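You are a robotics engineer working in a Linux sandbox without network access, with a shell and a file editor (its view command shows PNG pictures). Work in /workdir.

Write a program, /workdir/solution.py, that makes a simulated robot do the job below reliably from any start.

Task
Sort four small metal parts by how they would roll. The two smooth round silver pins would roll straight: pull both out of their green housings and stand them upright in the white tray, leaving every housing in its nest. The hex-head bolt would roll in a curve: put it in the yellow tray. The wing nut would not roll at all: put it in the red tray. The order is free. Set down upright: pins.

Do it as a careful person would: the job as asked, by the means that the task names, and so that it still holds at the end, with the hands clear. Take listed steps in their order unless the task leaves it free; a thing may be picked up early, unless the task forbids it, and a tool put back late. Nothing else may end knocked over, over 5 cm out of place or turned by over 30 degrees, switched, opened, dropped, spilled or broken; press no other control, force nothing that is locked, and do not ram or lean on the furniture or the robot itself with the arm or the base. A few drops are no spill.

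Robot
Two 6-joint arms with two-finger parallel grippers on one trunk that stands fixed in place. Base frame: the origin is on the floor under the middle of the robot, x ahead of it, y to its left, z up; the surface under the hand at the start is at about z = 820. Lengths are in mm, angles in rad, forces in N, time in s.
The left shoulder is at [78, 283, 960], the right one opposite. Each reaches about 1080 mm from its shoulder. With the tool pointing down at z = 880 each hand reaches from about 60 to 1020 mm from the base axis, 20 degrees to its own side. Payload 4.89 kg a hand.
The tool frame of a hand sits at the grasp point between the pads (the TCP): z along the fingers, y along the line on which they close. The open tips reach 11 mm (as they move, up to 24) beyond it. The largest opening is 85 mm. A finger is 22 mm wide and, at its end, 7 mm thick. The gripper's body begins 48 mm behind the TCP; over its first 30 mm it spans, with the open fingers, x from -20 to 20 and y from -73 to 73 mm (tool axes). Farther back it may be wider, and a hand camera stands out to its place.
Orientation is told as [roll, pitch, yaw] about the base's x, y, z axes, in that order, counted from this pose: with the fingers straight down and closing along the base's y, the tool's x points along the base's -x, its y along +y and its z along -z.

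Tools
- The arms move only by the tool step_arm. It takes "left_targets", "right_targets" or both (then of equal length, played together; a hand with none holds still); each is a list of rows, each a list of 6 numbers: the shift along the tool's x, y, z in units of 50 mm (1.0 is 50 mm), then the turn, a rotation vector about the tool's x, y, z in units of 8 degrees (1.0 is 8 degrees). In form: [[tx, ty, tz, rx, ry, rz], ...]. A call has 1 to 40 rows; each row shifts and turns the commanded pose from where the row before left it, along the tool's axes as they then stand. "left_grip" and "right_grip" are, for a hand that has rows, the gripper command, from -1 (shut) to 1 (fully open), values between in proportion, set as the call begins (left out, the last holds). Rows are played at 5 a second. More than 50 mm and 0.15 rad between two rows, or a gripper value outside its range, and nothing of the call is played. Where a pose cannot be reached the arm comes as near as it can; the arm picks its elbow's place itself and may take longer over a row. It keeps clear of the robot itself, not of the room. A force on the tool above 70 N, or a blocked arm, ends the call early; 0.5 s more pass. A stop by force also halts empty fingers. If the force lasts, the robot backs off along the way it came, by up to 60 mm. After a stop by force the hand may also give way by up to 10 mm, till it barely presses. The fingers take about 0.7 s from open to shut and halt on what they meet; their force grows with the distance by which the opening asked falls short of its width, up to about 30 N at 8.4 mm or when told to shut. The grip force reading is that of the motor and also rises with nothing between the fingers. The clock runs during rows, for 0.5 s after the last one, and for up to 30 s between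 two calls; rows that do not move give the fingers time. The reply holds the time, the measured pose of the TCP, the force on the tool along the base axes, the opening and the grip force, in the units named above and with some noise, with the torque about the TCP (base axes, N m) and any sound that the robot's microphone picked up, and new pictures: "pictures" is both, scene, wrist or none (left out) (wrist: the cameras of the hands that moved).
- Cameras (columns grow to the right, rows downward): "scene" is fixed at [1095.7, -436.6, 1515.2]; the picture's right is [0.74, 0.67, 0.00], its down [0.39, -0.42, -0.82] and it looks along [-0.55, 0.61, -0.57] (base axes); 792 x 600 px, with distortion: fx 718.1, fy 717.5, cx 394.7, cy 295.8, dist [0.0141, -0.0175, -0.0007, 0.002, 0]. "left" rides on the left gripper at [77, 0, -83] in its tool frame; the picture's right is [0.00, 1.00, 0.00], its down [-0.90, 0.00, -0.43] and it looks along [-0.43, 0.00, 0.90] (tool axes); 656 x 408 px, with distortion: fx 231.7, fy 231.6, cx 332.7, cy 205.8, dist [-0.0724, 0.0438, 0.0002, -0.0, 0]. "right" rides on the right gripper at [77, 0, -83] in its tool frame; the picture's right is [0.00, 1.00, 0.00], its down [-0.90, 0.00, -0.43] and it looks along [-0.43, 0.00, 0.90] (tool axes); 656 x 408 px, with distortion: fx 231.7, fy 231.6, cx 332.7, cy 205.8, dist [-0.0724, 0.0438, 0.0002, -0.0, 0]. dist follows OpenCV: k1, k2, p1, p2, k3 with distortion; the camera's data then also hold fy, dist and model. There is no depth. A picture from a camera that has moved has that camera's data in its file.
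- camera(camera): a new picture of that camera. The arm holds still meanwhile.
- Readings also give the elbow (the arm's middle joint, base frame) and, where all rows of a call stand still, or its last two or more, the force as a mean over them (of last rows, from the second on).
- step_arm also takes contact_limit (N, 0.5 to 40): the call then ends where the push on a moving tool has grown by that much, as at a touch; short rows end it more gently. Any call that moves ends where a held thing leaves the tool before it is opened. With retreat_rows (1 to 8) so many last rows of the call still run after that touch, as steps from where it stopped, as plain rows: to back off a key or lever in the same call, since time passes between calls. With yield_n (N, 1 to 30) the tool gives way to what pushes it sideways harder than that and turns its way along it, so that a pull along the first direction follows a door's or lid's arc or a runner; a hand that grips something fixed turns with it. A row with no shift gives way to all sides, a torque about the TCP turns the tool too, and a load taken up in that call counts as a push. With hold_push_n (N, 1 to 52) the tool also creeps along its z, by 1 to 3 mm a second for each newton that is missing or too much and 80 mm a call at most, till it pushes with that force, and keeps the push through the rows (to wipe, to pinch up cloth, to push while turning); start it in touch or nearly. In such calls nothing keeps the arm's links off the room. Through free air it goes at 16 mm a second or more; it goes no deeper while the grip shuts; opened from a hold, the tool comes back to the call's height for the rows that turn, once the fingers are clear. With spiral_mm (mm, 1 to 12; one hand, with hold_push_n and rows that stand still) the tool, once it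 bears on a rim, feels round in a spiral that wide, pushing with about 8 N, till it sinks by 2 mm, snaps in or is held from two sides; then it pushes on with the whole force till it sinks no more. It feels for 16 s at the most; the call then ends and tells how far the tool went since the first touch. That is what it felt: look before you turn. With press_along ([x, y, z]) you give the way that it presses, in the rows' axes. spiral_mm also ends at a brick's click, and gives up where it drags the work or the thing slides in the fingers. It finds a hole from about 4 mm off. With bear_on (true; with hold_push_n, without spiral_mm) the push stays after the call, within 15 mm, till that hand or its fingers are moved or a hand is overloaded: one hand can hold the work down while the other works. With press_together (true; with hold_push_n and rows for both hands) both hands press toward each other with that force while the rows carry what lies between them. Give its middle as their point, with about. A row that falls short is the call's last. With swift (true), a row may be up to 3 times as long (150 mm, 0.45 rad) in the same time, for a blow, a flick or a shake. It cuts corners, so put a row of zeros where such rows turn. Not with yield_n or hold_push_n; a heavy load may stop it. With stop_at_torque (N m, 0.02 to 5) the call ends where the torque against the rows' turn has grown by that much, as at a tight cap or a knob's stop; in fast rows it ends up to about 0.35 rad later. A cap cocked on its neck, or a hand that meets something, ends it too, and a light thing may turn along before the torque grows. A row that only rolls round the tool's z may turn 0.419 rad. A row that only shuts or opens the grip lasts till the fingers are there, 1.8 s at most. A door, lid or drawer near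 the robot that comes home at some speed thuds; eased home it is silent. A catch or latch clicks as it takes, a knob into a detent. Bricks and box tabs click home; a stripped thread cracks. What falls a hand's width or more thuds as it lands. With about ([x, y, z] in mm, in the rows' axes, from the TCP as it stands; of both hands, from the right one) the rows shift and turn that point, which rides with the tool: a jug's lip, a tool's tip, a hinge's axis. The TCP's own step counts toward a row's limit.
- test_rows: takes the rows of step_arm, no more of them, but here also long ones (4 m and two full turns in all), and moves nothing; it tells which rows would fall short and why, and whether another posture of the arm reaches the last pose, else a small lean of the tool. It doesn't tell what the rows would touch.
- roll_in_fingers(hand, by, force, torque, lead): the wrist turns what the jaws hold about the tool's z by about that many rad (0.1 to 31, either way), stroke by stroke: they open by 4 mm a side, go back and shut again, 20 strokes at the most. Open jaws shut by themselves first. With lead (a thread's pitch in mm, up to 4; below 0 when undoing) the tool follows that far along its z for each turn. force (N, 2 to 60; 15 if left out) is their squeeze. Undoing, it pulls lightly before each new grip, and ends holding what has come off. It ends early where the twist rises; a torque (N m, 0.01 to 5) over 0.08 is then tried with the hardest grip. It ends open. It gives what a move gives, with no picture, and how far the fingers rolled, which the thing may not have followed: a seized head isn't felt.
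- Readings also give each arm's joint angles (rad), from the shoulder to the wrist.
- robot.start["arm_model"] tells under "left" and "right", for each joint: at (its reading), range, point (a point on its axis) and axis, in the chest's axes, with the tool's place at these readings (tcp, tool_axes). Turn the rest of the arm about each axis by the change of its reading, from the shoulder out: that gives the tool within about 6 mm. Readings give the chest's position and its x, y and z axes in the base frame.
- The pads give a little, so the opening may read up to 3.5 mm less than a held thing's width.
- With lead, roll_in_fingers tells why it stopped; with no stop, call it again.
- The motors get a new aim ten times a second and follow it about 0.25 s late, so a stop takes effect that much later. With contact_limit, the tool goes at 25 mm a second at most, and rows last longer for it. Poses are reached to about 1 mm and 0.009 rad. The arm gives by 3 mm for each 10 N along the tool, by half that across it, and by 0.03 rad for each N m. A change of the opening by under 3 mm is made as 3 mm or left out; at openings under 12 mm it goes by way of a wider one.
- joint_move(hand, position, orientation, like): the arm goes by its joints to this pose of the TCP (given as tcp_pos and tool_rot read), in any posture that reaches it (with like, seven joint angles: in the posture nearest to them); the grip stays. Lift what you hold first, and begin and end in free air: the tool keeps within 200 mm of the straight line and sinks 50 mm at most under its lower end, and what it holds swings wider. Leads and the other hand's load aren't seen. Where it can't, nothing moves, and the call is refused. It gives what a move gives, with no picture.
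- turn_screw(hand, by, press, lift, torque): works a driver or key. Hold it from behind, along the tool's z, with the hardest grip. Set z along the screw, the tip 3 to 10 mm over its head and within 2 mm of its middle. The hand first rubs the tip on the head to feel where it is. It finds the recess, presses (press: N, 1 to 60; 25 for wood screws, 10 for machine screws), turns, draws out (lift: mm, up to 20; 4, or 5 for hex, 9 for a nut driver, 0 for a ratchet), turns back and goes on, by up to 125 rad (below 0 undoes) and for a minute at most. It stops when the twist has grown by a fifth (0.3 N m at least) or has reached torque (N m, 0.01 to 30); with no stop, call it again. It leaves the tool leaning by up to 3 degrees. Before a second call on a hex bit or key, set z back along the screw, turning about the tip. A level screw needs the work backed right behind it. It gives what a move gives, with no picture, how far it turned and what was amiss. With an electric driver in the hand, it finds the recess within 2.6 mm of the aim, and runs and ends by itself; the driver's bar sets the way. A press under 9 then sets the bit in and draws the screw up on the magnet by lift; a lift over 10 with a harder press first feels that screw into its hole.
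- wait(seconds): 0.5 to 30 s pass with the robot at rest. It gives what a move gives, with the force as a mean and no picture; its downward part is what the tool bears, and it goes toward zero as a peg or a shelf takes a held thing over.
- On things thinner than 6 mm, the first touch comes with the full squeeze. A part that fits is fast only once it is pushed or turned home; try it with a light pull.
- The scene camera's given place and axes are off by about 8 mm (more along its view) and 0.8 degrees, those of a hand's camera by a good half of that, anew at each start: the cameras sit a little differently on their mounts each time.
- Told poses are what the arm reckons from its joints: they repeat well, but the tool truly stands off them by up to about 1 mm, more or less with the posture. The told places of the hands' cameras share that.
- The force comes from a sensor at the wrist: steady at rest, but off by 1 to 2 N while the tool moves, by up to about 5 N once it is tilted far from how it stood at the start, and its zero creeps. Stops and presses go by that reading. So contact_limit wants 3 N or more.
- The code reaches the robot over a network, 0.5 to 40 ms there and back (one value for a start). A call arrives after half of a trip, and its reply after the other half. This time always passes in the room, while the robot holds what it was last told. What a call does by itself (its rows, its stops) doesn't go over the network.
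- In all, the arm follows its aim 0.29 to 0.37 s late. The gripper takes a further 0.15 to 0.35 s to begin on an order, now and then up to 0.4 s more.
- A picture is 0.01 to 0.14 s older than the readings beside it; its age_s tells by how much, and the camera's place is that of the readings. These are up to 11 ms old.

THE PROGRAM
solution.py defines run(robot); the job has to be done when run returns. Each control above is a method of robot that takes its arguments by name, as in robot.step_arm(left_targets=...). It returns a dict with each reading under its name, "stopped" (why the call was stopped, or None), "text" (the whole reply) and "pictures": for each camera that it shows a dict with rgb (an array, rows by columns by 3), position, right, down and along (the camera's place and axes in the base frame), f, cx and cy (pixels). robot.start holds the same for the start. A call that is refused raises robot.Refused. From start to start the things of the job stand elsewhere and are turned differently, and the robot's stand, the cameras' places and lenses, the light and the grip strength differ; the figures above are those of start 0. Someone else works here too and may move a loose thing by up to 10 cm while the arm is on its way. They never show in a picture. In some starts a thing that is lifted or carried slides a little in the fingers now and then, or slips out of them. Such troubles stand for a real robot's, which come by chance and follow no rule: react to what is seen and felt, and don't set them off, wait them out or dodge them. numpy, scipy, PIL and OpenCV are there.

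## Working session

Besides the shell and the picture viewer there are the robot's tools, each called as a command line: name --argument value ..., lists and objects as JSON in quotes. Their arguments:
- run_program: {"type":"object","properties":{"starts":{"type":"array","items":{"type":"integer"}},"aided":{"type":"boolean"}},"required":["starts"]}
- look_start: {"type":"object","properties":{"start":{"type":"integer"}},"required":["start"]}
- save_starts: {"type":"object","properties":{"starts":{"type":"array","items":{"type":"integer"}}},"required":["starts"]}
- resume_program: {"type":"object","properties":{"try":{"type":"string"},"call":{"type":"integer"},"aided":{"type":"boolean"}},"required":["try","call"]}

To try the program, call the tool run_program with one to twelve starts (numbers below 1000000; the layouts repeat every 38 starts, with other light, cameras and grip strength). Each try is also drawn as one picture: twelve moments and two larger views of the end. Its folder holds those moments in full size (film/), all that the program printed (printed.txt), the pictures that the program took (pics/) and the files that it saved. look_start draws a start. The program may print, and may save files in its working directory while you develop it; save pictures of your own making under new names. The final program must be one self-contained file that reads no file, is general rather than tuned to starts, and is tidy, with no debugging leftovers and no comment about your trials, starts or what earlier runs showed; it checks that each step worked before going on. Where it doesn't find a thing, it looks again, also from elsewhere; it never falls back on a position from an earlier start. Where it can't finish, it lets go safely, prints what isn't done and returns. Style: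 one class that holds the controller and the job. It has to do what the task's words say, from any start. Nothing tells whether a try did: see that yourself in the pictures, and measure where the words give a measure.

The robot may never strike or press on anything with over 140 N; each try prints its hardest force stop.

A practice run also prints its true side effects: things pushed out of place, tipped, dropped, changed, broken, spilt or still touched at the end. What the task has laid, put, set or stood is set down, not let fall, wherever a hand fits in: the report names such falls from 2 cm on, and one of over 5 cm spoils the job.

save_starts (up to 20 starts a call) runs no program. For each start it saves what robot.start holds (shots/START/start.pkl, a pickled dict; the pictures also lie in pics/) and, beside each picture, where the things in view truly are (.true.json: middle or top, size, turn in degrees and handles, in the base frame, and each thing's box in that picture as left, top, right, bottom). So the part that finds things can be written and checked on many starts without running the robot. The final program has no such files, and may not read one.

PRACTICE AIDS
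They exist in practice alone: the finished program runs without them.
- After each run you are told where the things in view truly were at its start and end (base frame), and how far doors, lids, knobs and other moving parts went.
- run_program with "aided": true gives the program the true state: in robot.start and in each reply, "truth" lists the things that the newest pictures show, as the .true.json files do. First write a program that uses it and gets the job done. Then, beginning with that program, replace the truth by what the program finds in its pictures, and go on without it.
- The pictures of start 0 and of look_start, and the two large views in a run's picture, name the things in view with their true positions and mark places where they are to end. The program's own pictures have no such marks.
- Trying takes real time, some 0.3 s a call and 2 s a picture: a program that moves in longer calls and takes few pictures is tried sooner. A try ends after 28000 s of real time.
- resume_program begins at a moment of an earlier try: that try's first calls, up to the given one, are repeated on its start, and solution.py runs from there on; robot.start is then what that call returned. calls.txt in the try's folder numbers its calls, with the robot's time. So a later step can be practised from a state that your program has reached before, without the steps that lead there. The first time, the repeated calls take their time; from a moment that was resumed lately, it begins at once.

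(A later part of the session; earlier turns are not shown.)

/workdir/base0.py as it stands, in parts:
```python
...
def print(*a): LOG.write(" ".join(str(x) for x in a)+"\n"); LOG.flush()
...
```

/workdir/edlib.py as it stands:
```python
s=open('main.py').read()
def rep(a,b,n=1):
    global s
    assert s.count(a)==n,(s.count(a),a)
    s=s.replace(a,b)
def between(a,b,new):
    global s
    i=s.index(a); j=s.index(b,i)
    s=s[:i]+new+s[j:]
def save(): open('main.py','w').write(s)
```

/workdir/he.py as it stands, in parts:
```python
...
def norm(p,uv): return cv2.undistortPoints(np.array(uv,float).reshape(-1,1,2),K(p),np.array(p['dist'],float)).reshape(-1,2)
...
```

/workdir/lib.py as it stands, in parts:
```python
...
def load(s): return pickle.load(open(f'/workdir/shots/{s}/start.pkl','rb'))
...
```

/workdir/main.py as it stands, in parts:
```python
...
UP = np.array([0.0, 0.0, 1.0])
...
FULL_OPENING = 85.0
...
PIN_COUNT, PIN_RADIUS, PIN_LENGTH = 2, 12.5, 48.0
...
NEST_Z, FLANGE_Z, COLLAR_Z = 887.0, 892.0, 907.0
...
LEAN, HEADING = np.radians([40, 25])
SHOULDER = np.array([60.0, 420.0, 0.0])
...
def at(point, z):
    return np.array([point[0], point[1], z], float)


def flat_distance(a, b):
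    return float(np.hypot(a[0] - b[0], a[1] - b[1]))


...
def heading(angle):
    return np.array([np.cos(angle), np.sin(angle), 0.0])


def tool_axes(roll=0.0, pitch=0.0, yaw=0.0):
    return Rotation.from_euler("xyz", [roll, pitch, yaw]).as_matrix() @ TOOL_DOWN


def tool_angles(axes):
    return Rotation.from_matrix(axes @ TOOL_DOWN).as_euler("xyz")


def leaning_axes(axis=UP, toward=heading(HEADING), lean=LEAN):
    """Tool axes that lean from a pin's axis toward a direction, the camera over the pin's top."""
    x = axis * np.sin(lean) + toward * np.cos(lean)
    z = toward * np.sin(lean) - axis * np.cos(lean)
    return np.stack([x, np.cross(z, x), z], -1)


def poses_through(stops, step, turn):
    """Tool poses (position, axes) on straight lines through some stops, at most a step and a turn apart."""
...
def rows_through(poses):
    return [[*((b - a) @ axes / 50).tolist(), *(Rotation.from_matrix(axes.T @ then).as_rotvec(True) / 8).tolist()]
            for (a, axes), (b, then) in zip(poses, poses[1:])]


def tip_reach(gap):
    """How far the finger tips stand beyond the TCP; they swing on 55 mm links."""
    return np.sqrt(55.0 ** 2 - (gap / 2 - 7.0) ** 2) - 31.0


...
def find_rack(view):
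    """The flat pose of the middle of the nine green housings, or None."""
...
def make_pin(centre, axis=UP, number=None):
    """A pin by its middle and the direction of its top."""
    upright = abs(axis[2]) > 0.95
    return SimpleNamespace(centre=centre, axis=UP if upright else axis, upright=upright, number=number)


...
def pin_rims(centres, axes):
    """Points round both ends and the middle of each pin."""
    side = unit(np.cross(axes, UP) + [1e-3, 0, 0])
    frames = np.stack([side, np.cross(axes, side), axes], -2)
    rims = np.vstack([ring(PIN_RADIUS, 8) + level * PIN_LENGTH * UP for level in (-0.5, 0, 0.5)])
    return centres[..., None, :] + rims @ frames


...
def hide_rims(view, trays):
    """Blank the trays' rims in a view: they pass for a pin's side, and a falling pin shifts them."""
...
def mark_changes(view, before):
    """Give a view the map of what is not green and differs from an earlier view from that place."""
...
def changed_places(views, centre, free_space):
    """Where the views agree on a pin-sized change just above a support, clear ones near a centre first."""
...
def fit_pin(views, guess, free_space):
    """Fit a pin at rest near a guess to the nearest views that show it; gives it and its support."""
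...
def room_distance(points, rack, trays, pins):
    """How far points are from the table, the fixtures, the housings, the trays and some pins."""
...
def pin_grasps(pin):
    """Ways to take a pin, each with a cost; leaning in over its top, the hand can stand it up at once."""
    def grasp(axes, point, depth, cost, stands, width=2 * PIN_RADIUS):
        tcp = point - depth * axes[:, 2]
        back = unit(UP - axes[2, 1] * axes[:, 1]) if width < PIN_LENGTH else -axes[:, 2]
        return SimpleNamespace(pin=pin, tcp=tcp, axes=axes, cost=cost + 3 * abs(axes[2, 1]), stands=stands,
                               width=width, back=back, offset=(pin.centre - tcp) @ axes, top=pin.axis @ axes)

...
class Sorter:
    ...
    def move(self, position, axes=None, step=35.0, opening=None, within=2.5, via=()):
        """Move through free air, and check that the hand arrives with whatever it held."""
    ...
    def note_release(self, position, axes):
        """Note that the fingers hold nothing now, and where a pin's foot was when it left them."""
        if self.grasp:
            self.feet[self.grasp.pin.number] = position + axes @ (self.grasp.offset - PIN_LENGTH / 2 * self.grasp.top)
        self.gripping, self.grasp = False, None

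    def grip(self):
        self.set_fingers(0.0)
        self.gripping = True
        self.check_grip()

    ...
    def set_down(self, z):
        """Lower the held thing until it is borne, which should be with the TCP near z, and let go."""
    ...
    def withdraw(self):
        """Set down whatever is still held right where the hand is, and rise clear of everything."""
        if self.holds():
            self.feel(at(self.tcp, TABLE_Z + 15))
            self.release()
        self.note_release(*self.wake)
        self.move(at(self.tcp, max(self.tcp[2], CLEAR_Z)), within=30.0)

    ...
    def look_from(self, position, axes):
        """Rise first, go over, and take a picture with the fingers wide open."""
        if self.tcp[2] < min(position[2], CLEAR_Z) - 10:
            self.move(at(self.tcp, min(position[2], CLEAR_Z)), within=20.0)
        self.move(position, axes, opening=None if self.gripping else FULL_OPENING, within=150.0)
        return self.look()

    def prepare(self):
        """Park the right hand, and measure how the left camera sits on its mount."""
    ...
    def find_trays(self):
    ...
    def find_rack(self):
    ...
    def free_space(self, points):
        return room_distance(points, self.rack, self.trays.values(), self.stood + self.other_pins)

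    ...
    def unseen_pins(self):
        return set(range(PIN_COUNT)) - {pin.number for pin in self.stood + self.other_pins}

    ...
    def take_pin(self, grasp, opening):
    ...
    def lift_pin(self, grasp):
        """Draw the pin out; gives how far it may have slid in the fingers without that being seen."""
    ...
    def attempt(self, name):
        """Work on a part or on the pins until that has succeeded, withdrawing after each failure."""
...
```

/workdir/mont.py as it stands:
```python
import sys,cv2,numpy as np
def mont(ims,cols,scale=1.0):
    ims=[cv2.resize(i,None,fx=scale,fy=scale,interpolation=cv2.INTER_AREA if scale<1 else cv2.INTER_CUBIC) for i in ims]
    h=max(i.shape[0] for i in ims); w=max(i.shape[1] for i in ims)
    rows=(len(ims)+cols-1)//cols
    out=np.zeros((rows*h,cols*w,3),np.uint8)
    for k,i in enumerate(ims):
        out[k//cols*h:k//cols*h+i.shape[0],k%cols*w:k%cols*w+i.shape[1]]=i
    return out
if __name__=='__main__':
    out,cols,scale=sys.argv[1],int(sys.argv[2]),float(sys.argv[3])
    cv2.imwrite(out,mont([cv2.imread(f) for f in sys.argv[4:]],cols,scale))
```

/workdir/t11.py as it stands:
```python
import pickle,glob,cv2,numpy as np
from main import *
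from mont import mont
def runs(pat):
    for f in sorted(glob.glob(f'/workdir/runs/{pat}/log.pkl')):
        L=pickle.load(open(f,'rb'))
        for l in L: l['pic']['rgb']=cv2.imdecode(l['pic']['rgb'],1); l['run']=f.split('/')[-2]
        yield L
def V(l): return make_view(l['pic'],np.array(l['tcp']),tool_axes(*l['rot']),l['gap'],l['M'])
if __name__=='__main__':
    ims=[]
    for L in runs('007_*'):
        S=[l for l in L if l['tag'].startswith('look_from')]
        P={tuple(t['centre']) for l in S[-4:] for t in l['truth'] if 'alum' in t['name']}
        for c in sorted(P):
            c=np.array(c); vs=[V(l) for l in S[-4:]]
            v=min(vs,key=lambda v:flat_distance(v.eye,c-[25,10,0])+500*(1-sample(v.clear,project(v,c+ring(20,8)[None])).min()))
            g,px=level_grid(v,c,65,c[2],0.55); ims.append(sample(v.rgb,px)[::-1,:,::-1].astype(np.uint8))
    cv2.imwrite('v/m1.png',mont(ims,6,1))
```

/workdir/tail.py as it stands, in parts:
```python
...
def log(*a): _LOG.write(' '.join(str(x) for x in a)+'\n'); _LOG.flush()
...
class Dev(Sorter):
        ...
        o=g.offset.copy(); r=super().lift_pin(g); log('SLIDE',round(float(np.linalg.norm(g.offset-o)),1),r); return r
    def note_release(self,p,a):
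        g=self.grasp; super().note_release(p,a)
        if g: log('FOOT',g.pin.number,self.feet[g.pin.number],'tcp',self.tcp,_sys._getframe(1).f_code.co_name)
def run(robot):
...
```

```bash
cd /workdir && cat > slips.py <<'E'
import sys,glob,re
for pat in sys.argv[1:]:
  for f in sorted(glob.glob(f'/workdir/runs/{pat}/log.txt')):
    L=open(f).read().split('\n')
    for i,l in enumerate(L):
        if l.startswith('FOOT') and l.endswith('check_grip'):
            foot=re.findall(r'\[(.*?)\]',l); g=next((x for x in L[i::-1] if x.startswith('GRASP')),'')
            gc=re.findall(r'\[(.*?)\]',g)
            t=[re.findall(r"\(' pin', (.*?\]), (.*?), (.*?)\)",x) for x in L[i:i+60] if x.startswith('LOOK')]
            t=[x for x in t if x][:4]; t=max(t,key=len) if t else []
            F=[float(v) for v in foot[0].split()]
            if t:
                c=min(t,key=lambda m:sum((a-b)**2 for a,b in zip(eval(m[0])[:2],F)))
                C=eval(c[0]); print(f.split('/')[-2],'from',[round(float(v)) for v in gc[0].split()],'foot',[round(v) for v in F],'-> d',[round(a-b) for a,b in zip(C[:2],F)],'z',C[2],'tilt',c[2])
E
python3 slips.py '01[3-8]_*' '021_*'; grep -n "pins:\|^t" runs/021_start2034/log.txt | tail -12 | cut -c1-200
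```

```text
013_start42 from [973, 131, 911] foot [972, 130, 905] -> d [54, 3] z 914.0 tilt 180
013_start56 from [1024, 178, 911] foot [1023, 180, 904] -> d [-1, -2] z 911.0 tilt 0
015_start41 from [627, 53, 836] foot [546, 55, 851] -> d [13, 1] z 848.0 tilt 180
015_start41 from [544, 47, 837] foot [520, 45, 854] -> d [19, 3] z 836.0 tilt 90
015_start41 from [570, 12, 837] foot [560, -10, 846] -> d [12, 24] z 837.0 tilt 90
016_start56 from [1023, 179, 911] foot [973, 171, 915] -> d [-2, 9] z 914.0 tilt 0
016_start56 from [971, 180, 915] foot [972, 180, 909] -> d [0, -3] z 914.0 tilt 0
016_start56 from [676, 53, 848] foot [1023, 178, 896] -> d [0, 1] z 911.0 tilt 0
016_start56 from [676, 53, 848] foot [1024, 180, 904] -> d [-11, -7] z 924.0 tilt 38
017_start56 from [923, 178, 911] foot [873, 137, 915] -> d [-1, 4] z 914.0 tilt 0
017_start56 from [872, 141, 915] foot [873, 100, 915] -> d [4, -6] z 914.0 tilt 0
017_start56 from [677, 53, 848] foot [676, 52, 868] -> d [-30, 19] z 837.0 tilt 90
017_start56 from [678, 53, 848] foot [677, 53, 842] -> d [0, 3] z 848.0 tilt 0
018_start44 from [630, 4, 848] foot [629, 5, 852] -> d [6, -6] z 848.0 tilt 0
018_start56 from [677, 53, 848] foot [676, 54, 852] -> d [-3, 44] z 848.0 tilt 0
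018_start56 from [677, 54, 848] foot [676, 54, 852] -> d [-39, -33] z 836.0 tilt 90
018_start56 from [679, 63, 835] foot [703, 64, 864] -> d [-57, -6] z 837.0 tilt 90
021_start2001 from [967, 178, 931] foot [949, 179, 915] -> d [-28, -1] z 914.0 tilt 0
021_start2001 from [627, 54, 848] foot [626, 53, 851] -> d [0, -7] z 848.0 tilt 0
021_start2001 from [628, 55, 848] foot [628, 55, 824] -> d [-22, -11] z 837.0 tilt 90
021_start2012 from [625, 3, 848] foot [624, 2, 824] -> d [-2, -2] z 848.0 tilt 0
021_start2012 from [864, 127, 931] foot [691, 9, 912] -> d [3, 104] z 844.0 tilt 180
021_start2012 from [694, 114, 847] foot [693, 113, 823] -> d [0, 0] z 844.0 tilt 180
230:t174 move [ 560.   30. 1120.] [0. 0. 0.] err [ 194.9 -112.   -72.2] F [-1.0, 3.0, 1.2] gap 85.3 0.0 
231:t175 move [ 560.   30. 1120.] [0. 0. 0.] err [ 188.4 -107.4  -71.2] F [-1.4, 3.0, 0.9] gap 85.3 0.0 
232:t176 move [ 560.   30. 1120.] [0. 0. 0.] err [ 181.7 -103.6  -69. ] F [-1.8, 3.4, 1.8] gap 85.3 0.0 
233:t177 move [ 741.7  -73.6 1051. ] [   1.   30. -116.] err [ 0.1  0.1 -0.5] F [-1.7, 3.2, 1.3] gap 85.3 0.0 
234:t179 move [ 706.6   28.1 1030. ] [   0.   40. -155.] err [ 0.3  0.1 -0.5] F [-2.6, 4.3, 1.3] gap 85.3 0.0 
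236:t181 move [ 806.6 -111.9 1030. ] [   0.   40. -155.] err [-0.5 -0.2  1.2] F [-2.1, 4.5, 0.3] gap 85.3 0.0 
247:t183 move [ 560.   30. 1120.] [0. 0. 0.] err [ 193.4 -110.4  -70.6] F [-1.0, 3.0, 0.6] gap 85.3 0.0 
248:t184 move [ 560.   30. 1120.] [0. 0. 0.] err [ 187.  -106.3  -69.7] F [-1.4, 3.2, 1.0] gap 85.3 0.2 
249:t185 move [ 560.   30. 1120.] [0. 0. 0.] err [ 181.  -102.2  -68.3] F [-1.8, 2.5, 1.4] gap 85.3 0.0 
250:t186 move [ 741.   -72.2 1051.7] [   1.   30. -115.] err [ 0.   0.1 -0.1] F [-2.0, 2.3, 1.1] gap 85.3 0.1 
251:t187 move [ 741.   -72.1 1051.6] [   1.   30. -115.] err [0. 0. 0.] F [-1.7, 2.1, 1.2] gap 85.3 0.1 
252:t189 move [ 591.   -46.8 1030. ] [   0.   40. -155.] err [0.2 0.7 0. ] F [-2.9, 4.2, 1.0] gap 85.3 0.1 
```

```bash
cd /workdir && grep -n "^t" runs/021_start2034/log.txt | sed -n 52,68p | cut -c1-220; grep -n "find_rack\|find_tray " runs/021_start2034/log.txt | head -5 | cut -c1-150
```

```text
136:t123 move [622.5 -50.6 899.6] [  -0.   40. -155.] err [0.  0.2 0.2] F [-2.0, 4.5, 0.8] gap 24.8 43.4 
140:t125 move [ 622.5  -50.4 1000. ] [  -0.   40. -155.] err [-0.3  0.4  0.5] F [-2.8, 4.6, -0.2] gap 24.8 43.0 
141:t128 move [ 963.    74.8 1000. ] [  -0.   40. -155.] err [-0.7  0.7 -0.4] F [-2.3, 3.7, 0.5] gap 24.8 43.1 
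142:t129 move [963.   74.8 958.8] [  -0.   40. -155.] err [ 0.1 -1.   0.2] F [-1.8, 4.7, 1.3] gap 24.8 42.4 
144:t130 JOB [963.1  73.8 967. ] [   0.   40. -155.] err [ 0.4  0.  -0.4] F [-2.2, 4.0, 1.2] gap 31.6 0.1 
145:t131 move [963.5  73.8 980. ] [  -0.   40. -155.] err [-0.1 -0.1  0. ] F [-2.5, 4.1, 0.6] gap 31.6 0.0 
146:t133 move [ 945.5   78.6 1000. ] [   0.   40. -155.] err [-0.4  0.7 -0.3] F [-2.1, 4.0, 1.3] gap 85.3 0.1 
149:t135 move [ 706.6   28.1 1030. ] [   0.   40. -155.] err [ 0.3 -0.1  0.7] F [-2.0, 4.0, 1.4] gap 85.3 0.1 
151:t137 move [ 806.6 -111.9 1030. ] [   0.   40. -155.] err [-0.3 -0.7 -0.5] F [-2.2, 4.8, 1.3] gap 85.3 0.0 
162:t139 move [ 560.   30. 1120.] [0. 0. 0.] err [ 194.3 -111.4  -72.5] F [-1.2, 3.0, 0.4] gap 85.3 0.0 
163:t140 move [ 560.   30. 1120.] [0. 0. 0.] err [ 188.2 -107.8  -71.2] F [-1.4, 3.2, 1.5] gap 85.3 0.1 
164:t141 move [ 560.   30. 1120.] [0. 0. 0.] err [ 181.2 -103.   -69.5] F [-2.2, 2.3, 1.3] gap 85.3 0.0 
165:t142 move [ 741.2  -73.  1050.5] [   1.   30. -116.] err [ 0.3 -0.2 -0.2] F [-1.8, 2.5, 1.6] gap 85.3 0.1 
166:t144 move [ 706.6   28.1 1030. ] [   0.   40. -155.] err [-0.2  0.1 -0.3] F [-2.2, 3.7, 1.7] gap 85.3 0.1 
168:t146 move [ 806.6 -111.9 1030. ] [   0.   40. -155.] err [-0.2 -0.   0. ] F [-1.9, 4.9, 1.8] gap 85.3 0.1 
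179:t148 move [ 560.   30. 1120.] [0. 0. 0.] err [ 194.1 -111.6  -71.7] F [-2.0, 2.5, 1.7] gap 85.3 0.0 
180:t149 move [ 560.   30. 1120.] [0. 0. 0.] err [ 188.  -107.   -70.6] F [-1.6, 3.3, 1.6] gap 85.3 0.0 
7:    find_tray ('white', array([591. , -46.8,  -0. ]))
8:    find_tray ('yellow', array([591. ,  92.7,  -0. ]))
9:    find_tray ('red', array([ 590.5, -185.8,   -0. ]))
12:LOOK 2 JOB/find_rack/look_from [(' pin', [871.0, 79.0, 911.0], -90.0, 0), (' pin', [972.0, 79.0, 911.0], -90.0, 0), ('bolt', [308.0, 65.0, 829.0], 
13:    find_rack [876.6  -1.9   0. ]
```

```bash
cd /workdir && ls runs/021_start2034/film; tail -22 runs/021_start2034/calls.txt | tr '\n' ';'
```

```text
00_0s.png
01_18s.png
02_37s.png
03_48s.png
04_64s.png
05_82s.png
06_99s.png
07_117s.png
08_130s.png
09_146s.png
10_172s.png
11_189s.png
130 166.1 s step_arm;131 167.2 s step_arm;132 168.1 s step_arm;133 170.2 s step_arm;134 170.2 s camera;135 172.0 s step_arm;136 172.0 s camera;137 174.4 s step_arm;138 175.4 s step_arm;139 176.3 s step_arm;140 177.2 s step_arm;141 179.1 s step_arm;142 179.2 s camera;143 180.9 s step_arm;144 181.0 s camera;145 183.4 s step_arm;146 184.3 s step_arm;147 185.2 s step_arm;148 186.0 s step_arm;149 186.9 s step_arm;150 189.2 s step_arm;151 189.2 s camera;
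```

```bash
cd /workdir && cat > job_dbg.py <<'E'
def run(robot):
    d=Sorter(robot); print(d.tcp, d.reading['left_tool_rot'], d.reading['left_joint angles'] if 'left_joint angles' in d.reading else list(d.reading))
    rows=rows_through(poses_through([(d.tcp,d.axes),(np.array([560.,30,1120]),tool_axes())],35,0.12))
    print(robot.test_rows(left_targets=rows)['text'][:900])
    r=robot.step_arm(left_targets=rows); print(r['text'][:1200])
E
cat main.py job_dbg.py > solution.py
```

```text
(no output)
```

resume_program --try "021_start2034" --call 136

```text
start 2034: the program ran to its end; ended at 174 s after 2 calls; force stops 0; side effects: short pin tipped; picture: runs/022_start2034/film.png
truly, at the start (base frame, mm): short aluminium pin middle [871.0, 79.0, 911.0], turned -90.0 degrees; pass tray top [590.0, -45.0, 822.0], turned -90.0 degrees; short aluminium pin middle [972.0, 79.0, 911.0], turned -90.0 degrees; bolt middle [308.0, 65.0, 829.0], turned -28.0 degrees; hold tray middle [590.0, 95.0, 837.0], turned -90.0 degrees; wing nut middle [391.0, -112.0, 830.0], turned -38.0 degrees; reject tray middle [590.0, -185.0, 837.0], turned -90.0 degrees; bearing housing middle [772.0, -268.0, 898.0], turned -90.0 degrees; bearing housing middle [772.0, -186.0, 898.0], turned -91.0 degrees; pin block middle [585.0, -325.0, 832.0], turned 0.0 degrees; inspect button middle [555.0, 212.0, 880.0], slid to -0.0 (shut 0.0, open 4.0); bearing housing middle [772.0, -348.0, 898.0], turned -90.0 degrees; laptop power plug middle [540.0, -447.0, 865.0], turned 90.0 degrees; recipe dial middle [555.0, 267.0, 880.0], turned to -45.0 degrees (shut -45.0, open 45.0); bearing housing middle [772.0, -81.0, 897.0], turned -90.0 degrees; beacon switch middle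 [555.0, 322.0, 880.0], turned to 90.0 degrees (shut 0.0, open 90.0)
truly, at the end (base frame, mm): short aluminium pin middle [548.0, -46.0, 848.0], turned -90.0 degrees; pass tray top [590.0, -45.0, 822.0], turned -90.0 degrees; short aluminium pin middle [1042.0, 243.0, 893.0], turned -114.0 degrees; bolt middle [308.0, 65.0, 829.0], turned -28.0 degrees; hold tray middle [590.0, 95.0, 837.0], turned -90.0 degrees; wing nut middle [391.0, -112.0, 830.0], turned -38.0 degrees; reject tray middle [590.0, -185.0, 837.0], turned -90.0 degrees; bearing housing middle [772.0, -81.0, 897.0], turned -90.0 degrees; bearing housing middle [772.0, -2.0, 897.0], turned -90.0 degrees; bearing housing middle [772.0, -186.0, 898.0], turned -91.0 degrees; bearing housing middle [871.0, -82.0, 897.0], turned -90.0 degrees; bearing housing middle [871.0, -1.0, 897.0], turned -90.0 degrees; bearing housing middle [871.0, -186.0, 898.0], turned -90.0 degrees; bearing housing middle [772.0, 79.0, 897.0], turned -91.0 degrees; bearing housing middle [772.0, -268.0, 898.0], turned -90.0 degrees; bearing housing middle [871.0, 79.0, 897.0], turned -90.0 degrees
truly, parts that move: inspect button slides from 0 (shut) to 4 (open) mm: -0 at the start, -0 to -0 on the way, -0 at the end; recipe dial turns from -45 (shut) to 45 (open) degrees: -45 at the start, -45 to -45 on the way, -45 at the end; beacon switch turns from 0 (shut) to 90 (open) degrees: 90 at the start, 90 to 90 on the way, 90 at the end; camera switch turns from 0 (shut) to 90 (open) degrees: 90 at the start, 90 to 90 on the way, 90 at the end
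[ 806.8 -112.9 1029.2] [-0.004, 0.696, -2.707] [0.621, 0.998, 0.0, 0.607, 1.993, 2.164, -2.204]
left hand would fall short: row 6, 7, 9 (row 6: joint 3 at its end (1 is at the shoulder); short by 11.0 mm and 0.122 rad; another posture of the arm reaches the last pose)
time_s: 174.0
left_tcp_pos: [754.5, -81.7, 1048.1]
left_tool_rot: [0.008, 0.555, -2.142]
left_wrist_force: [-1.3, 3.0, 1.1]
left_ft_torque: [-0.42, -0.1, -0.2]
left_finger_gap: 85.3
left_gripper_force: 0.0
left_joint angles: [0.618, 1.161, 0.0, 0.08, 1.222, 2.126, -1.52]
left_elbow: [374.0, 187.9, 1129.1]
left hand out of reach, approached as far as the arm can: row 6 (row 6: joint 3 at its end (1 is at the shoulder); short by 11.0 mm and 0.122 rad)
right_tcp_pos: [349.6, -449.4, 1199.3]
right_tool_rot: [0.0, 0.0, 0.0]
right_wrist_force: [-0.3, -0.6, 0.0]
right_ft_torque: [0.08, -0.04, 0.0]
right_finger_gap: 85.3
right_gripper_force: 0.1
right_joint angles: [-0.579, -0.534, 0.0, 1.805, 1.272, 1.571, -0.579]
right_elbow: [-117.0, -295.9, 1326.0]
left joints allow a turn about the tool's z of: [1.396, -4.538]
chest position: [-0.0, -0.2, 960.0]
chest axes: [[1.0, 0.0, 0.0], [0.0, 1.0, 0.0001], [0.0, -0.0001, 1.0]]
```

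```bash
cd /workdir && cp main.py solution.py && cat t16.py | head -60
```

```text
from t11 import *
def tpin(t):
    y,ti=np.radians(t['yaw']-90),np.radians(t['tilt']); return make_pin(np.array(t['centre']),np.array([np.cos(y)*np.sin(ti),np.sin(y)*np.sin(ti),np.cos(ti)]))
def crop(v,c,pins=(),h=45,k=4):
    p=project(v,np.array(c,float)); M=np.array([[k,0,k*(h-p[0])],[0,k,k*(h-p[1])]])
    im=cv2.warpAffine(v.rgb[...,::-1].astype(np.uint8),M,(2*h*k,2*h*k),flags=cv2.INTER_CUBIC)
    for pin,col in pins:
        for q in project(v,pin_outline(v.eye,pin.centre[None],pin.axis[None])[0][0]): cv2.circle(im,tuple(int(x) for x in M@[*q,1]),1,col,-1)
    return im
if __name__=='__main__':
    ims=[]
    for pat,c in(('009_start46',(664,36,836)),('009_start53',(515,-14,836)),('009_start40',(626,54,836))):
      for L in runs(pat):
        S=[l for l in L if abs(l['tcp'][2]-970)<2 and l['rot'][1]>.5 and flat_distance(l['tcp'],np.array(c)-70*heading(HEADING))<100]
        S=[l for l in S if any(np.linalg.norm(np.array(t.get('centre',[0,0,0]))-c)<3 for t in l['truth'])][:2]+[l for l in L if abs(l['tcp'][2]-1030)<2 and l['tcp'][0]<600 and any(np.linalg.norm(np.array(t.get('centre',[0,0,0]))-c)<3 for t in l['truth'])][1:4:2]
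        for l in S:
            t=[t for t in l['truth'] if 'alum' in t['name'] and np.linalg.norm(np.array(t['centre'])-c)<3][0]
            ims.append(crop(V(l),c,[(tpin(t),(0,0,255))]))
    cv2.imwrite('v/m1.png',mont(ims,4,1))
```

```bash
cd /workdir && cat t11.py | head -14 | cut -c1-260; grep -B3 -A1 "^GRASP \[873.5\|^GRASP \[951.9\|^GRASP \[853.7\|^GRASP \[853.3" runs/021_*/log.txt | cut -c1-190 | grep -v "\-t[0-9]" | head -20; nproc
```

```text
import pickle,glob,cv2,numpy as np
from main import *
from mont import mont
def runs(pat):
    for f in sorted(glob.glob(f'/workdir/runs/{pat}/log.pkl')):
        L=pickle.load(open(f,'rb'))
        for l in L: l['pic']['rgb']=cv2.imdecode(l['pic']['rgb'],1); l['run']=f.split('/')[-2]
        yield L
def V(l): return make_view(l['pic'],np.array(l['tcp']),tool_axes(*l['rot']),l['gap'],l['M'])
if __name__=='__main__':
    ims=[]
    for L in runs('007_*'):
        S=[l for l in L if l['tag'].startswith('look_from')]
        P={tuple(t['centre']) for l in S[-4:] for t in l['truth'] if 'alum' in t['name']}
runs/021_start2001/log.txt-    fit_top (array([912. , 177.9, 955. ]), 0.15)
runs/021_start2001/log.txt-    fit_pin (array([924. , 204.9, 905. ]), '->', array([918. , 202.1, 904.5]), array([100.,   2.,   7.]), 0.59)
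runs/021_start2001/log.txt:GRASP [873.5 197.9 915. ] [  0.   0. 100.] stands True n 0 rot [   0.   40. -155.] off [-10.4   0.   23. ] open 49.0 cost 0.0
--
runs/021_start2012/log.txt-    fit_top (array([967.4, 152.9, 955. ]), 0.2)
runs/021_start2012/log.txt-    fit_pin (array([971.6, 169.1, 905. ]), '->', array([982.4, 156.1, 907. ]), array([100.,   4.,   0.]), 0.46)
runs/021_start2012/log.txt:GRASP [951.9 133.4 915. ] [  0.   0. 100.] stands True n 0 rot [   0.   40. -155.] off [-10.4   0.   23. ] open 49.0 cost 0.0
--
runs/021_start2012/log.txt-    fit_top (array([851.9, 122.6, 955. ]), 0.35)
runs/021_start2012/log.txt-    fit_pin (array([873.4, 130.3, 915. ]), '->', array([853.7, 126.1, 915. ]), array([  0.,   0., 100.]), 0.99)
runs/021_start2012/log.txt:GRASP [853.7 126.1 915. ] [  0.   0. 100.] stands True n 0 rot [   0.   40. -155.] off [-10.4   0.   23. ] open 49.0 cost 0.0
--
runs/021_start2021/log.txt-    fit_top (array([1102.3,  123.7,  871. ]), 0.36)
runs/021_start2021/log.txt-    fit_pin (array([1090.8,  128.2,  838. ]), '->', array([1097.3,  131.4,  830. ]), array([100.,   0.,   0.]), 0.47)
runs/021_start2021/log.txt:GRASP [853.3 121.2 915. ] [  0.   0. 100.] stands True n 0 rot [   0.   40. -155.] off [-10.4   0.   23. ] open 49.0 cost 0.0
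2
```

```bash
cd /workdir && python3 - <<'E'
import edlib as e
e.rep('''        rims = pin_rims(centres, axes)
        room, height = free_space(rims), rims[..., 2] - rims[..., 2].min(-1, keepdims=True)
        return np.maximum(-room.min(-1) - 1.5, (room + height).min(-1)).clip(1) - 1
''','''        rims = pin_rims(centres, axes)
        room, height = free_space(rims), rims[..., 2] - rims[..., 2].min(-1, keepdims=True)
        core = free_space(np.stack([centres + end * (PIN_LENGTH / 2 - PIN_RADIUS) * axes for end in (-1, 1)])).min(0)
        return np.max([-room.min(-1) - 1.5, PIN_RADIUS - 1.5 - core, (room + height).min(-1)], 0).clip(1) - 1
''')
e.save()
E
cat > t30.py <<'E'
import sys,importlib
from t16 import *
from multiprocessing import Pool
import main as new, main_v3 as old
cv2.setNumThreads(1)
def cases():
  for pat in ('018_*','021_*'):
    for L in runs(pat):
        S=[i for i,l in enumerate(L) if abs(l['tcp'][2]-1030)<2.5 and l['rack'] is not None and 'look_down' in l['tag']]
        first=S[:6]; i=0
        C=[i for i,l in enumerate(L) if 'find_loose_pin' in l['tag']]
        for a in C[::2]:
            g=np.array(L[a]['tcp'])+[20,5,0]
            T=[t for l in L[a:a+2] for t in l['truth'] or [] if 'alum' in t['name'] and flat_distance(t['centre'],g)<30]
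            if T and flat_distance(T[0]['centre'],(547,L[a]['trays']['white'][1]))>8:
                sv=[j for j in S if j<a][-6:]
                yield L[a]['run'],a,[L[j] for j in first],[L[j] for j in sv],L[a:a+2],at(g,915 if T[0]['centre'][2]>875 else 840),T[0]
def do(c):
    run,a,first,sv,cl,g,t=c; tr=cl[0]['trays'].values(); mk=lambda l:hide_rims(V(l),tr)
    vs=[mk(l) for l in sv]
    for v,b in zip(vs,first): mark_changes(v,mk(b))
    fs=lambda p:room_distance(p,cl[0]['rack'],tr,[]); out=[]
    for m in (old,new):
        p,s=m.fit_pin([*map(mk,cl),*vs],g,fs); ti=np.degrees(np.arccos(abs(p.axis[2])))
        out.append((round(float(np.linalg.norm(p.centre-t['centre']))),round(float(ti)),round(float(s),2)))
    return run[4:],a,[round(x) for x in t['centre']],t['tilt'],out
if __name__=='__main__':
    with Pool(2) as P:
        for r in P.imap(do,cases()): print(*r,flush=True)
E
time python3 t30.py > t30.out; wc -l t30.out; python3 - <<'E'
import re
for l in open('/workdir/t30.out'):
    o=eval(l[l.index('[('):])
    if o[0][0]>4 or o[1][0]>4 or abs(o[0][2]-o[1][2])>0.05: print(l.strip())
E
```

```text
62 t30.out
start40 108 [832, 178, 902] 90 [(4, 87, 1.15), (1, 86, 1.02)]
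start40 141 [836, 170, 902] 90 [(2, 88, 1.33), (2, 86, 1.07)]
start44 127 [901, 105, 912] 116 [(14, 85, 0.81), (14, 85, 0.81)]
start44 129 [901, 105, 912] 116 [(13, 85, 0.84), (13, 85, 0.84)]
start44 139 [901, 105, 912] 116 [(7, 82, 0.85), (7, 82, 0.85)]
start56 65 [637, 21, 836] 90 [(7, 89, 1.07), (7, 89, 1.07)]
start2001 191 [872, 187, 925] 23 [(15, 0, 0.75), (1, 22, 0.72)]
start2012 114 [961, 131, 925] 149 [(14, 0, 0.66), (1, 29, 0.64)]
start2012 116 [961, 131, 925] 149 [(14, 0, 0.83), (1, 29, 0.64)]
start2012 205 [862, 128, 925] 154 [(13, 0, 0.98), (1, 26, 0.85)]
start2021 99 [862, 124, 925] 28 [(14, 0, 0.83), (1, 27, 0.81)]
start2021 101 [862, 124, 925] 28 [(14, 0, 0.85), (1, 27, 0.83)]
real	8m13.255s
user	16m3.844s
sys	0m11.740s
```

```bash
cd /workdir && cat > t31.py <<'E'
from t30 import *
for c in cases():
    run,a,first,sv,cl,g,t=c
    if (run[4:],a) in (('start40',108),('start40',141),('start2001',191),('start2012',114),('start2012',205),('start2021',99)):
        tr=cl[0]['trays'].values(); mk=lambda l:hide_rims(V(l),tr); vs=[mk(l) for l in sv]
        for v,b in zip(vs,first): mark_changes(v,mk(b))
        fs=lambda p:room_distance(p,cl[0]['rack'],tr,[])
        p,s=new.fit_pin([*map(mk,cl),*vs],g,fs); r=pin_rims(p.centre,p.axis); room=fs(r)
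        print(run,a,t['centre'],t['yaw'],p.centre.round(1),p.axis.round(2),round(s,2),'rack',cl[0]['rack'].round(1),'room',room.min().round(1),'float',(room+r[:,2]-r[:,2].min()).min().round(1),'core',fs(p.centre+np.array([[-11.5],[11.5]])*p.axis).round(1))
E
python3 t31.py
```

```text
018_start40 108 [832.0, 178.0, 902.0] 89.0 [832.1 179.  901.7] [ 1.   -0.02 -0.07] 1.02 rack [869.5 101.8   0. ] room -3.0 float -2.5 core [12.6  6.6]
018_start40 141 [836.0, 170.0, 902.0] -74.0 [837.2 171.  900.2] [0.96 0.26 0.07] 1.07 rack [869.5 101.8   0. ] room -4.0 float -4.0 core [9.4 3.2]
021_start2001 191 [872.0, 187.0, 925.0] 78.0 [872.1 187.2 925.6] [0.03 0.37 0.93] 0.72 rack [873.4  97.8  -0. ] room -1.9 float 0.3 core [10.9 29.2]
021_start2012 114 [961.0, 131.0, 925.0] 81.0 [961.9 131.2 925.8] [-0.48  0.05  0.88] 0.64 rack [874.1  52.5   0. ] room -2.3 float 0.5 core [10.7 28.9]
021_start2012 205 [862.0, 128.0, 925.0] 67.0 [863.1 128.4 925.1] [-0.42 -0.14  0.9 ] 0.85 rack [874.1  52.5   0. ] room -0.1 float 0.9 core [10.2 28.4]
021_start2021 99 [862.0, 124.0, 925.0] 154.0 [862.4 124.9 925.3] [-0.41 -0.2   0.89] 0.81 rack [873.7  49.1   0. ] room -0.6 float 1.0 core [10.3 28.6]
```

```bash
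cd /workdir && cat > t32.py <<'E'
import glob,re,numpy as np
R=[]
for f in sorted(glob.glob('runs/01[3-8]_*/log.txt')+glob.glob('runs/021_*/log.txt')):
    T={};foot=None
    L=open(f).read().split('\n')
    for i,l in enumerate(L):
        if l.startswith('FOOT'): foot=np.array([float(x) for x in re.findall(r'\[(.*?)\]',l)[0].split()])
        if l.startswith('    fit_pin'):
            T=[eval(m) for x in L[max(i-30,0):i] if x.startswith('LOOK') for m in re.findall(r"\(' pin', (.*?\])",x)]
            c=np.array(eval('['+re.findall(r'\[(.*?)\]',l)[1]+']')); s=float(l.split(',')[-1].strip(') '))
            e=min([np.linalg.norm(c-t) for t in T],default=999)
            R.append((e,s,foot is not None and np.hypot(*(c-foot)[:2])<30,f.split('/')[1],c.round()))
print('false',[(r[1],int(r[2]),r[3],r[4].tolist()) for r in sorted([r for r in R if r[0]>20],key=lambda r:-r[1]-0.15*r[2])[:8]],len([r for r in R if r[0]>20]))
print('true',[(r[1],int(r[2])) for r in sorted([r for r in R if r[0]<8],key=lambda r:r[1]+0.15*r[2])[:8]],len([r for r in R if r[0]<8]))
E
python3 t32.py
```

```text
false [(1.95, 1, '021_start2012', [693.0, 114.0, 847.0]), (0.81, 0, '016_start42', [1022.0, -222.0, 909.0]), (0.8, 0, '016_start56', [971.0, 204.0, 902.0]), (0.78, 0, '016_start42', [1015.0, -218.0, 908.0]), (0.78, 0, '016_start56', [1087.0, 186.0, 902.0]), (0.78, 0, '016_start56', [972.0, 206.0, 900.0]), (0.63, 1, '021_start2004', [957.0, 111.0, 915.0]), (0.77, 0, '016_start42', [1021.0, -221.0, 909.0])] 266
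true [(0.52, 0), (0.56, 0), (0.7, 0), (0.76, 0), (0.62, 1), (0.67, 1), (0.68, 1), (0.84, 0)] 83
```

```bash
cd /workdir && python3 - <<'E'
import edlib as e
e.rep("PIN_RADIUS - 1.5 - core","PIN_RADIUS - 5 - core")
e.between('def make_pin(','def pin_rims(','''def make_pin(centre, axis=UP, number=None, falling=False):
    """A pin by its middle and the direction of its top; an upright one stands on either end."""
    upright = abs(axis[2]) > 0.95
    return SimpleNamespace(centre=centre, axis=np.sign(axis[2]) * UP if upright else axis, upright=upright,
                           number=number, falling=falling)


''')
e.rep('''        for turn, lean in product(np.radians([0, 25, 50, 75]), np.radians([40, 25, 55])):
            axes = leaning_axes(UP, heading(HEADING + turn), lean)
            corner = pin.centre - UP + 11 * axes[:, 0]
            yield grasp(axes, corner, tip_reach(2 * PIN_RADIUS), turn + 2 * abs(lean - LEAN), True)
''','''        stands = pin.axis[2] > 0
        for turn, lean in product(np.radians([0, 25, 50, 75]), np.radians([40, 25, 55] if stands else [65])):
            axes = leaning_axes(UP, heading(HEADING + turn), lean)
            corner = pin.centre - UP + 11 * axes[:, 0]
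            yield grasp(axes, corner, tip_reach(2 * PIN_RADIUS), turn + 2 * abs(lean - LEAN), stands)
''')
e.rep("3 + abs(turn)) for turn in np.radians([0, -30, 30, -60, 60])]","3 + abs(turn)) for turn in np.radians(range(-180, 180, 30))]")
e.rep("        self.feet = []\n","        self.last_known = []\n")
e.between('    def note_release(','    def grip(','''    def note_release(self, position, axes, falling=True):
        """Note that the fingers hold nothing now, and where a pin was when it left them."""
        if self.grasp:
            number, offset, top = self.grasp.pin.number, self.grasp.offset, self.grasp.top
            self.last_known[number] = make_pin(position + axes @ offset, axes @ top, number, falling)
        self.gripping, self.grasp = False, None

''')
e.rep("self.note_release(self.tcp, self.axes)","self.note_release(self.tcp, self.axes, falling=False)")
e.rep('''        self.move(position, axes, opening=None if self.gripping else FULL_OPENING, within=150.0)
''','''        via = []
        if abs(tool_angles(axes)[2] - tool_angles(self.axes)[2]) > 1.0:
            # The hand turns near the shoulder, where the arm has reach to spare.
            near = min(self.tcp, position, key=lambda point: flat_distance(point, SHOULDER))
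            via = [(np.minimum(near, [TURNING_X, np.inf, np.inf]), turned) for turned in (self.axes, axes)]
        self.move(position, axes, opening=None if self.gripping else FULL_OPENING, within=150.0, via=via)
''')
e.rep("SHOULDER = np.array([60.0, 420.0, 0.0])\n","SHOULDER, TURNING_X = np.array([60.0, 420.0, 0.0]), 560.0\n")
e.rep("self.feet = [at(self.rack, NEST_Z)] * PIN_COUNT","self.last_known = [make_pin(at(self.rack, COLLAR_Z), UP, number) for number in range(PIN_COUNT)]")
e.between('    def unseen_pins(','        best, best_support = None','''    def unseen_pins(self):
        seen = {pin.number for pin in self.stood + self.other_pins}
        return [pin for pin in self.last_known if pin.number not in seen]

    def add_pin(self, pin):
        """Number a pin after the nearest one last known, and work out which of its like ends is the top.

        A pin falls away from its lower end; one that stands a length away from its fall has gone right over.
        """
        last = min(self.unseen_pins(), key=lambda last: flat_distance(last.centre, pin.centre))
        sign = np.copysign(1, last.axis[2])
        behind = at(last.centre - 1.5 * PIN_LENGTH * sign * last.axis, pin_rims(pin.centre, pin.axis)[:, 2].min())
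        sign *= np.copysign(1, (pin.centre - behind) @ pin.axis)
        if last.falling and last.upright and pin.upright and flat_distance(last.centre, pin.centre) > 0.9 * PIN_LENGTH:
            sign = -sign
        self.last_known[last.number] = make_pin(pin.centre, sign * pin.axis, last.number)
        self.other_pins.append(self.last_known[last.number])

    def find_loose_pin(self, last, views):
        """Look closely at where a pin was last, and at what has changed round there, and add that pin."""
        below = at(last, 840 if self.free_space(at(last, 870)) > 0 else 915)
''')
e.rep("changed_places(views, foot[:2], self.free_space)","changed_places(views, last[:2], self.free_space)")
e.rep("support += 0.15 * (flat_distance(pin.centre, foot) < 30)","support += 0.2 * (flat_distance(pin.centre, last) < 30)")
e.rep('''            for number in range(PIN_COUNT):
                if number in self.unseen_pins():
                    self.find_loose_pin(self.feet[number], views)
''','''            for last in self.unseen_pins():
                self.find_loose_pin(last.centre, views)
''')
e.rep("max(before - after, 0.0) * grasp.top","max(before - after, 0.0) * UP @ self.axes")
e.save()
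E
grep -n "feet\|pin_foot" main.py; awk 'length>120' main.py
python3 - <<'E'
s=open('/workdir/tail.py').read()
s=s.replace("def note_release(self,p,a):\n        g=self.grasp; super().note_release(p,a)\n        if g: log('FOOT',g.pin.number,self.feet[g.pin.number],","def note_release(self,p,a,falling=True):\n        g=self.grasp; super().note_release(p,a,falling)\n        if g: log('FOOT',g.pin.number,self.last_known[g.pin.number].centre,")
open('/workdir/tail.py','w').write(s)
E
grep -n "falling" tail.py
```

```text
41:    def note_release(self,p,a,falling=True):
42:        g=self.grasp; super().note_release(p,a,falling)
```

```bash
cd /workdir && python3 - <<'E'
import json,glob
out=[]
for k in range(38):
    T={}
    for f in glob.glob(f'shots/{k}/pics/*.true.json')+glob.glob(f'shots/{k}/*.true.json'):
        d=json.load(open(f)); d=d if isinstance(d,list) else d.get('things',d)
        for t in d:
            if t['name']=='pass tray' : T['w']=t.get('centre') or t.get('top') or t.get('middle')
    out.append((k,[int(v) for v in T['w'][:2]] if 'w' in T else None))
print(out)
E
cat > job_flip.py <<'E'
def JOB(d):
    d.prepare(); d.find_trays(); d.find_rack(); A=leaning_axes(); W=d.trays['white']
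    P=lambda:sorted([t for t in d.truth if 'alum' in t['name']],key=lambda t:t['centre'][0])
    show=lambda:[(t['centre'],t['tilt']) for t in P()]
    d.attempt('pins'); d.withdraw()
    for n,spot in enumerate([(50,40),(-50,-40)]):
        if len(d.stood)<2: return
        pin=max(d.stood,key=lambda p:p.centre[0]); d.stood=[p for p in d.stood if p is not pin]; d.other_pins=[]
        g=next(pin_grasps(pin)); d.take_pin(g,49.); d.lift_pin(g); off=d.axes@g.offset
        c=at(d.rack[:2]+spot,915); d.move(at(d.tcp,1000)); d.move(at(c-off,1000)); d.move(c-off+20*UP); d.set_down((c-off)[2]); d.withdraw()
        d.last_known[pin.number]=make_pin(c+[0,50,10],UP,pin.number,True); t0=d.reading['time_s']
        d.attempt('pins'); d.withdraw(); d.look_from(at(W,1030),A); log('X END %.0fs'%(d.reading['time_s']-t0),show())
E
cat main.py tail.py job_flip.py > solution.py
```

```text
[(0, [590, 55]), (1, [590, -95]), (2, [590, 55]), (3, [590, 55]), (4, [590, 5]), (5, [590, 5]), (6, [590, 5]), (7, [590, 5]), (8, [590, 5]), (9, [590, 5]), (10, [590, 5]), (11, [590, 55]), (12, [590, 55]), (13, [590, 105]), (14, [590, 5]), (15, [590, -45]), (16, [590, 5]), (17, [590, 5]), (18, [640, 55]), (19, [590, 55]), (20, [590, -45]), (21, [590, 55]), (22, [590, 5]), (23, [590, 5]), (24, [590, 55]), (25, [590, 55]), (26, [590, -45]), (27, [590, 5]), (28, [590, 5]), (29, [590, -45]), (30, [590, 5]), (31, [590, 5]), (32, [590, 5]), (33, [590, 5]), (34, [590, 5]), (35, [590, 5]), (36, [590, 5]), (37, [590, -45])]
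```

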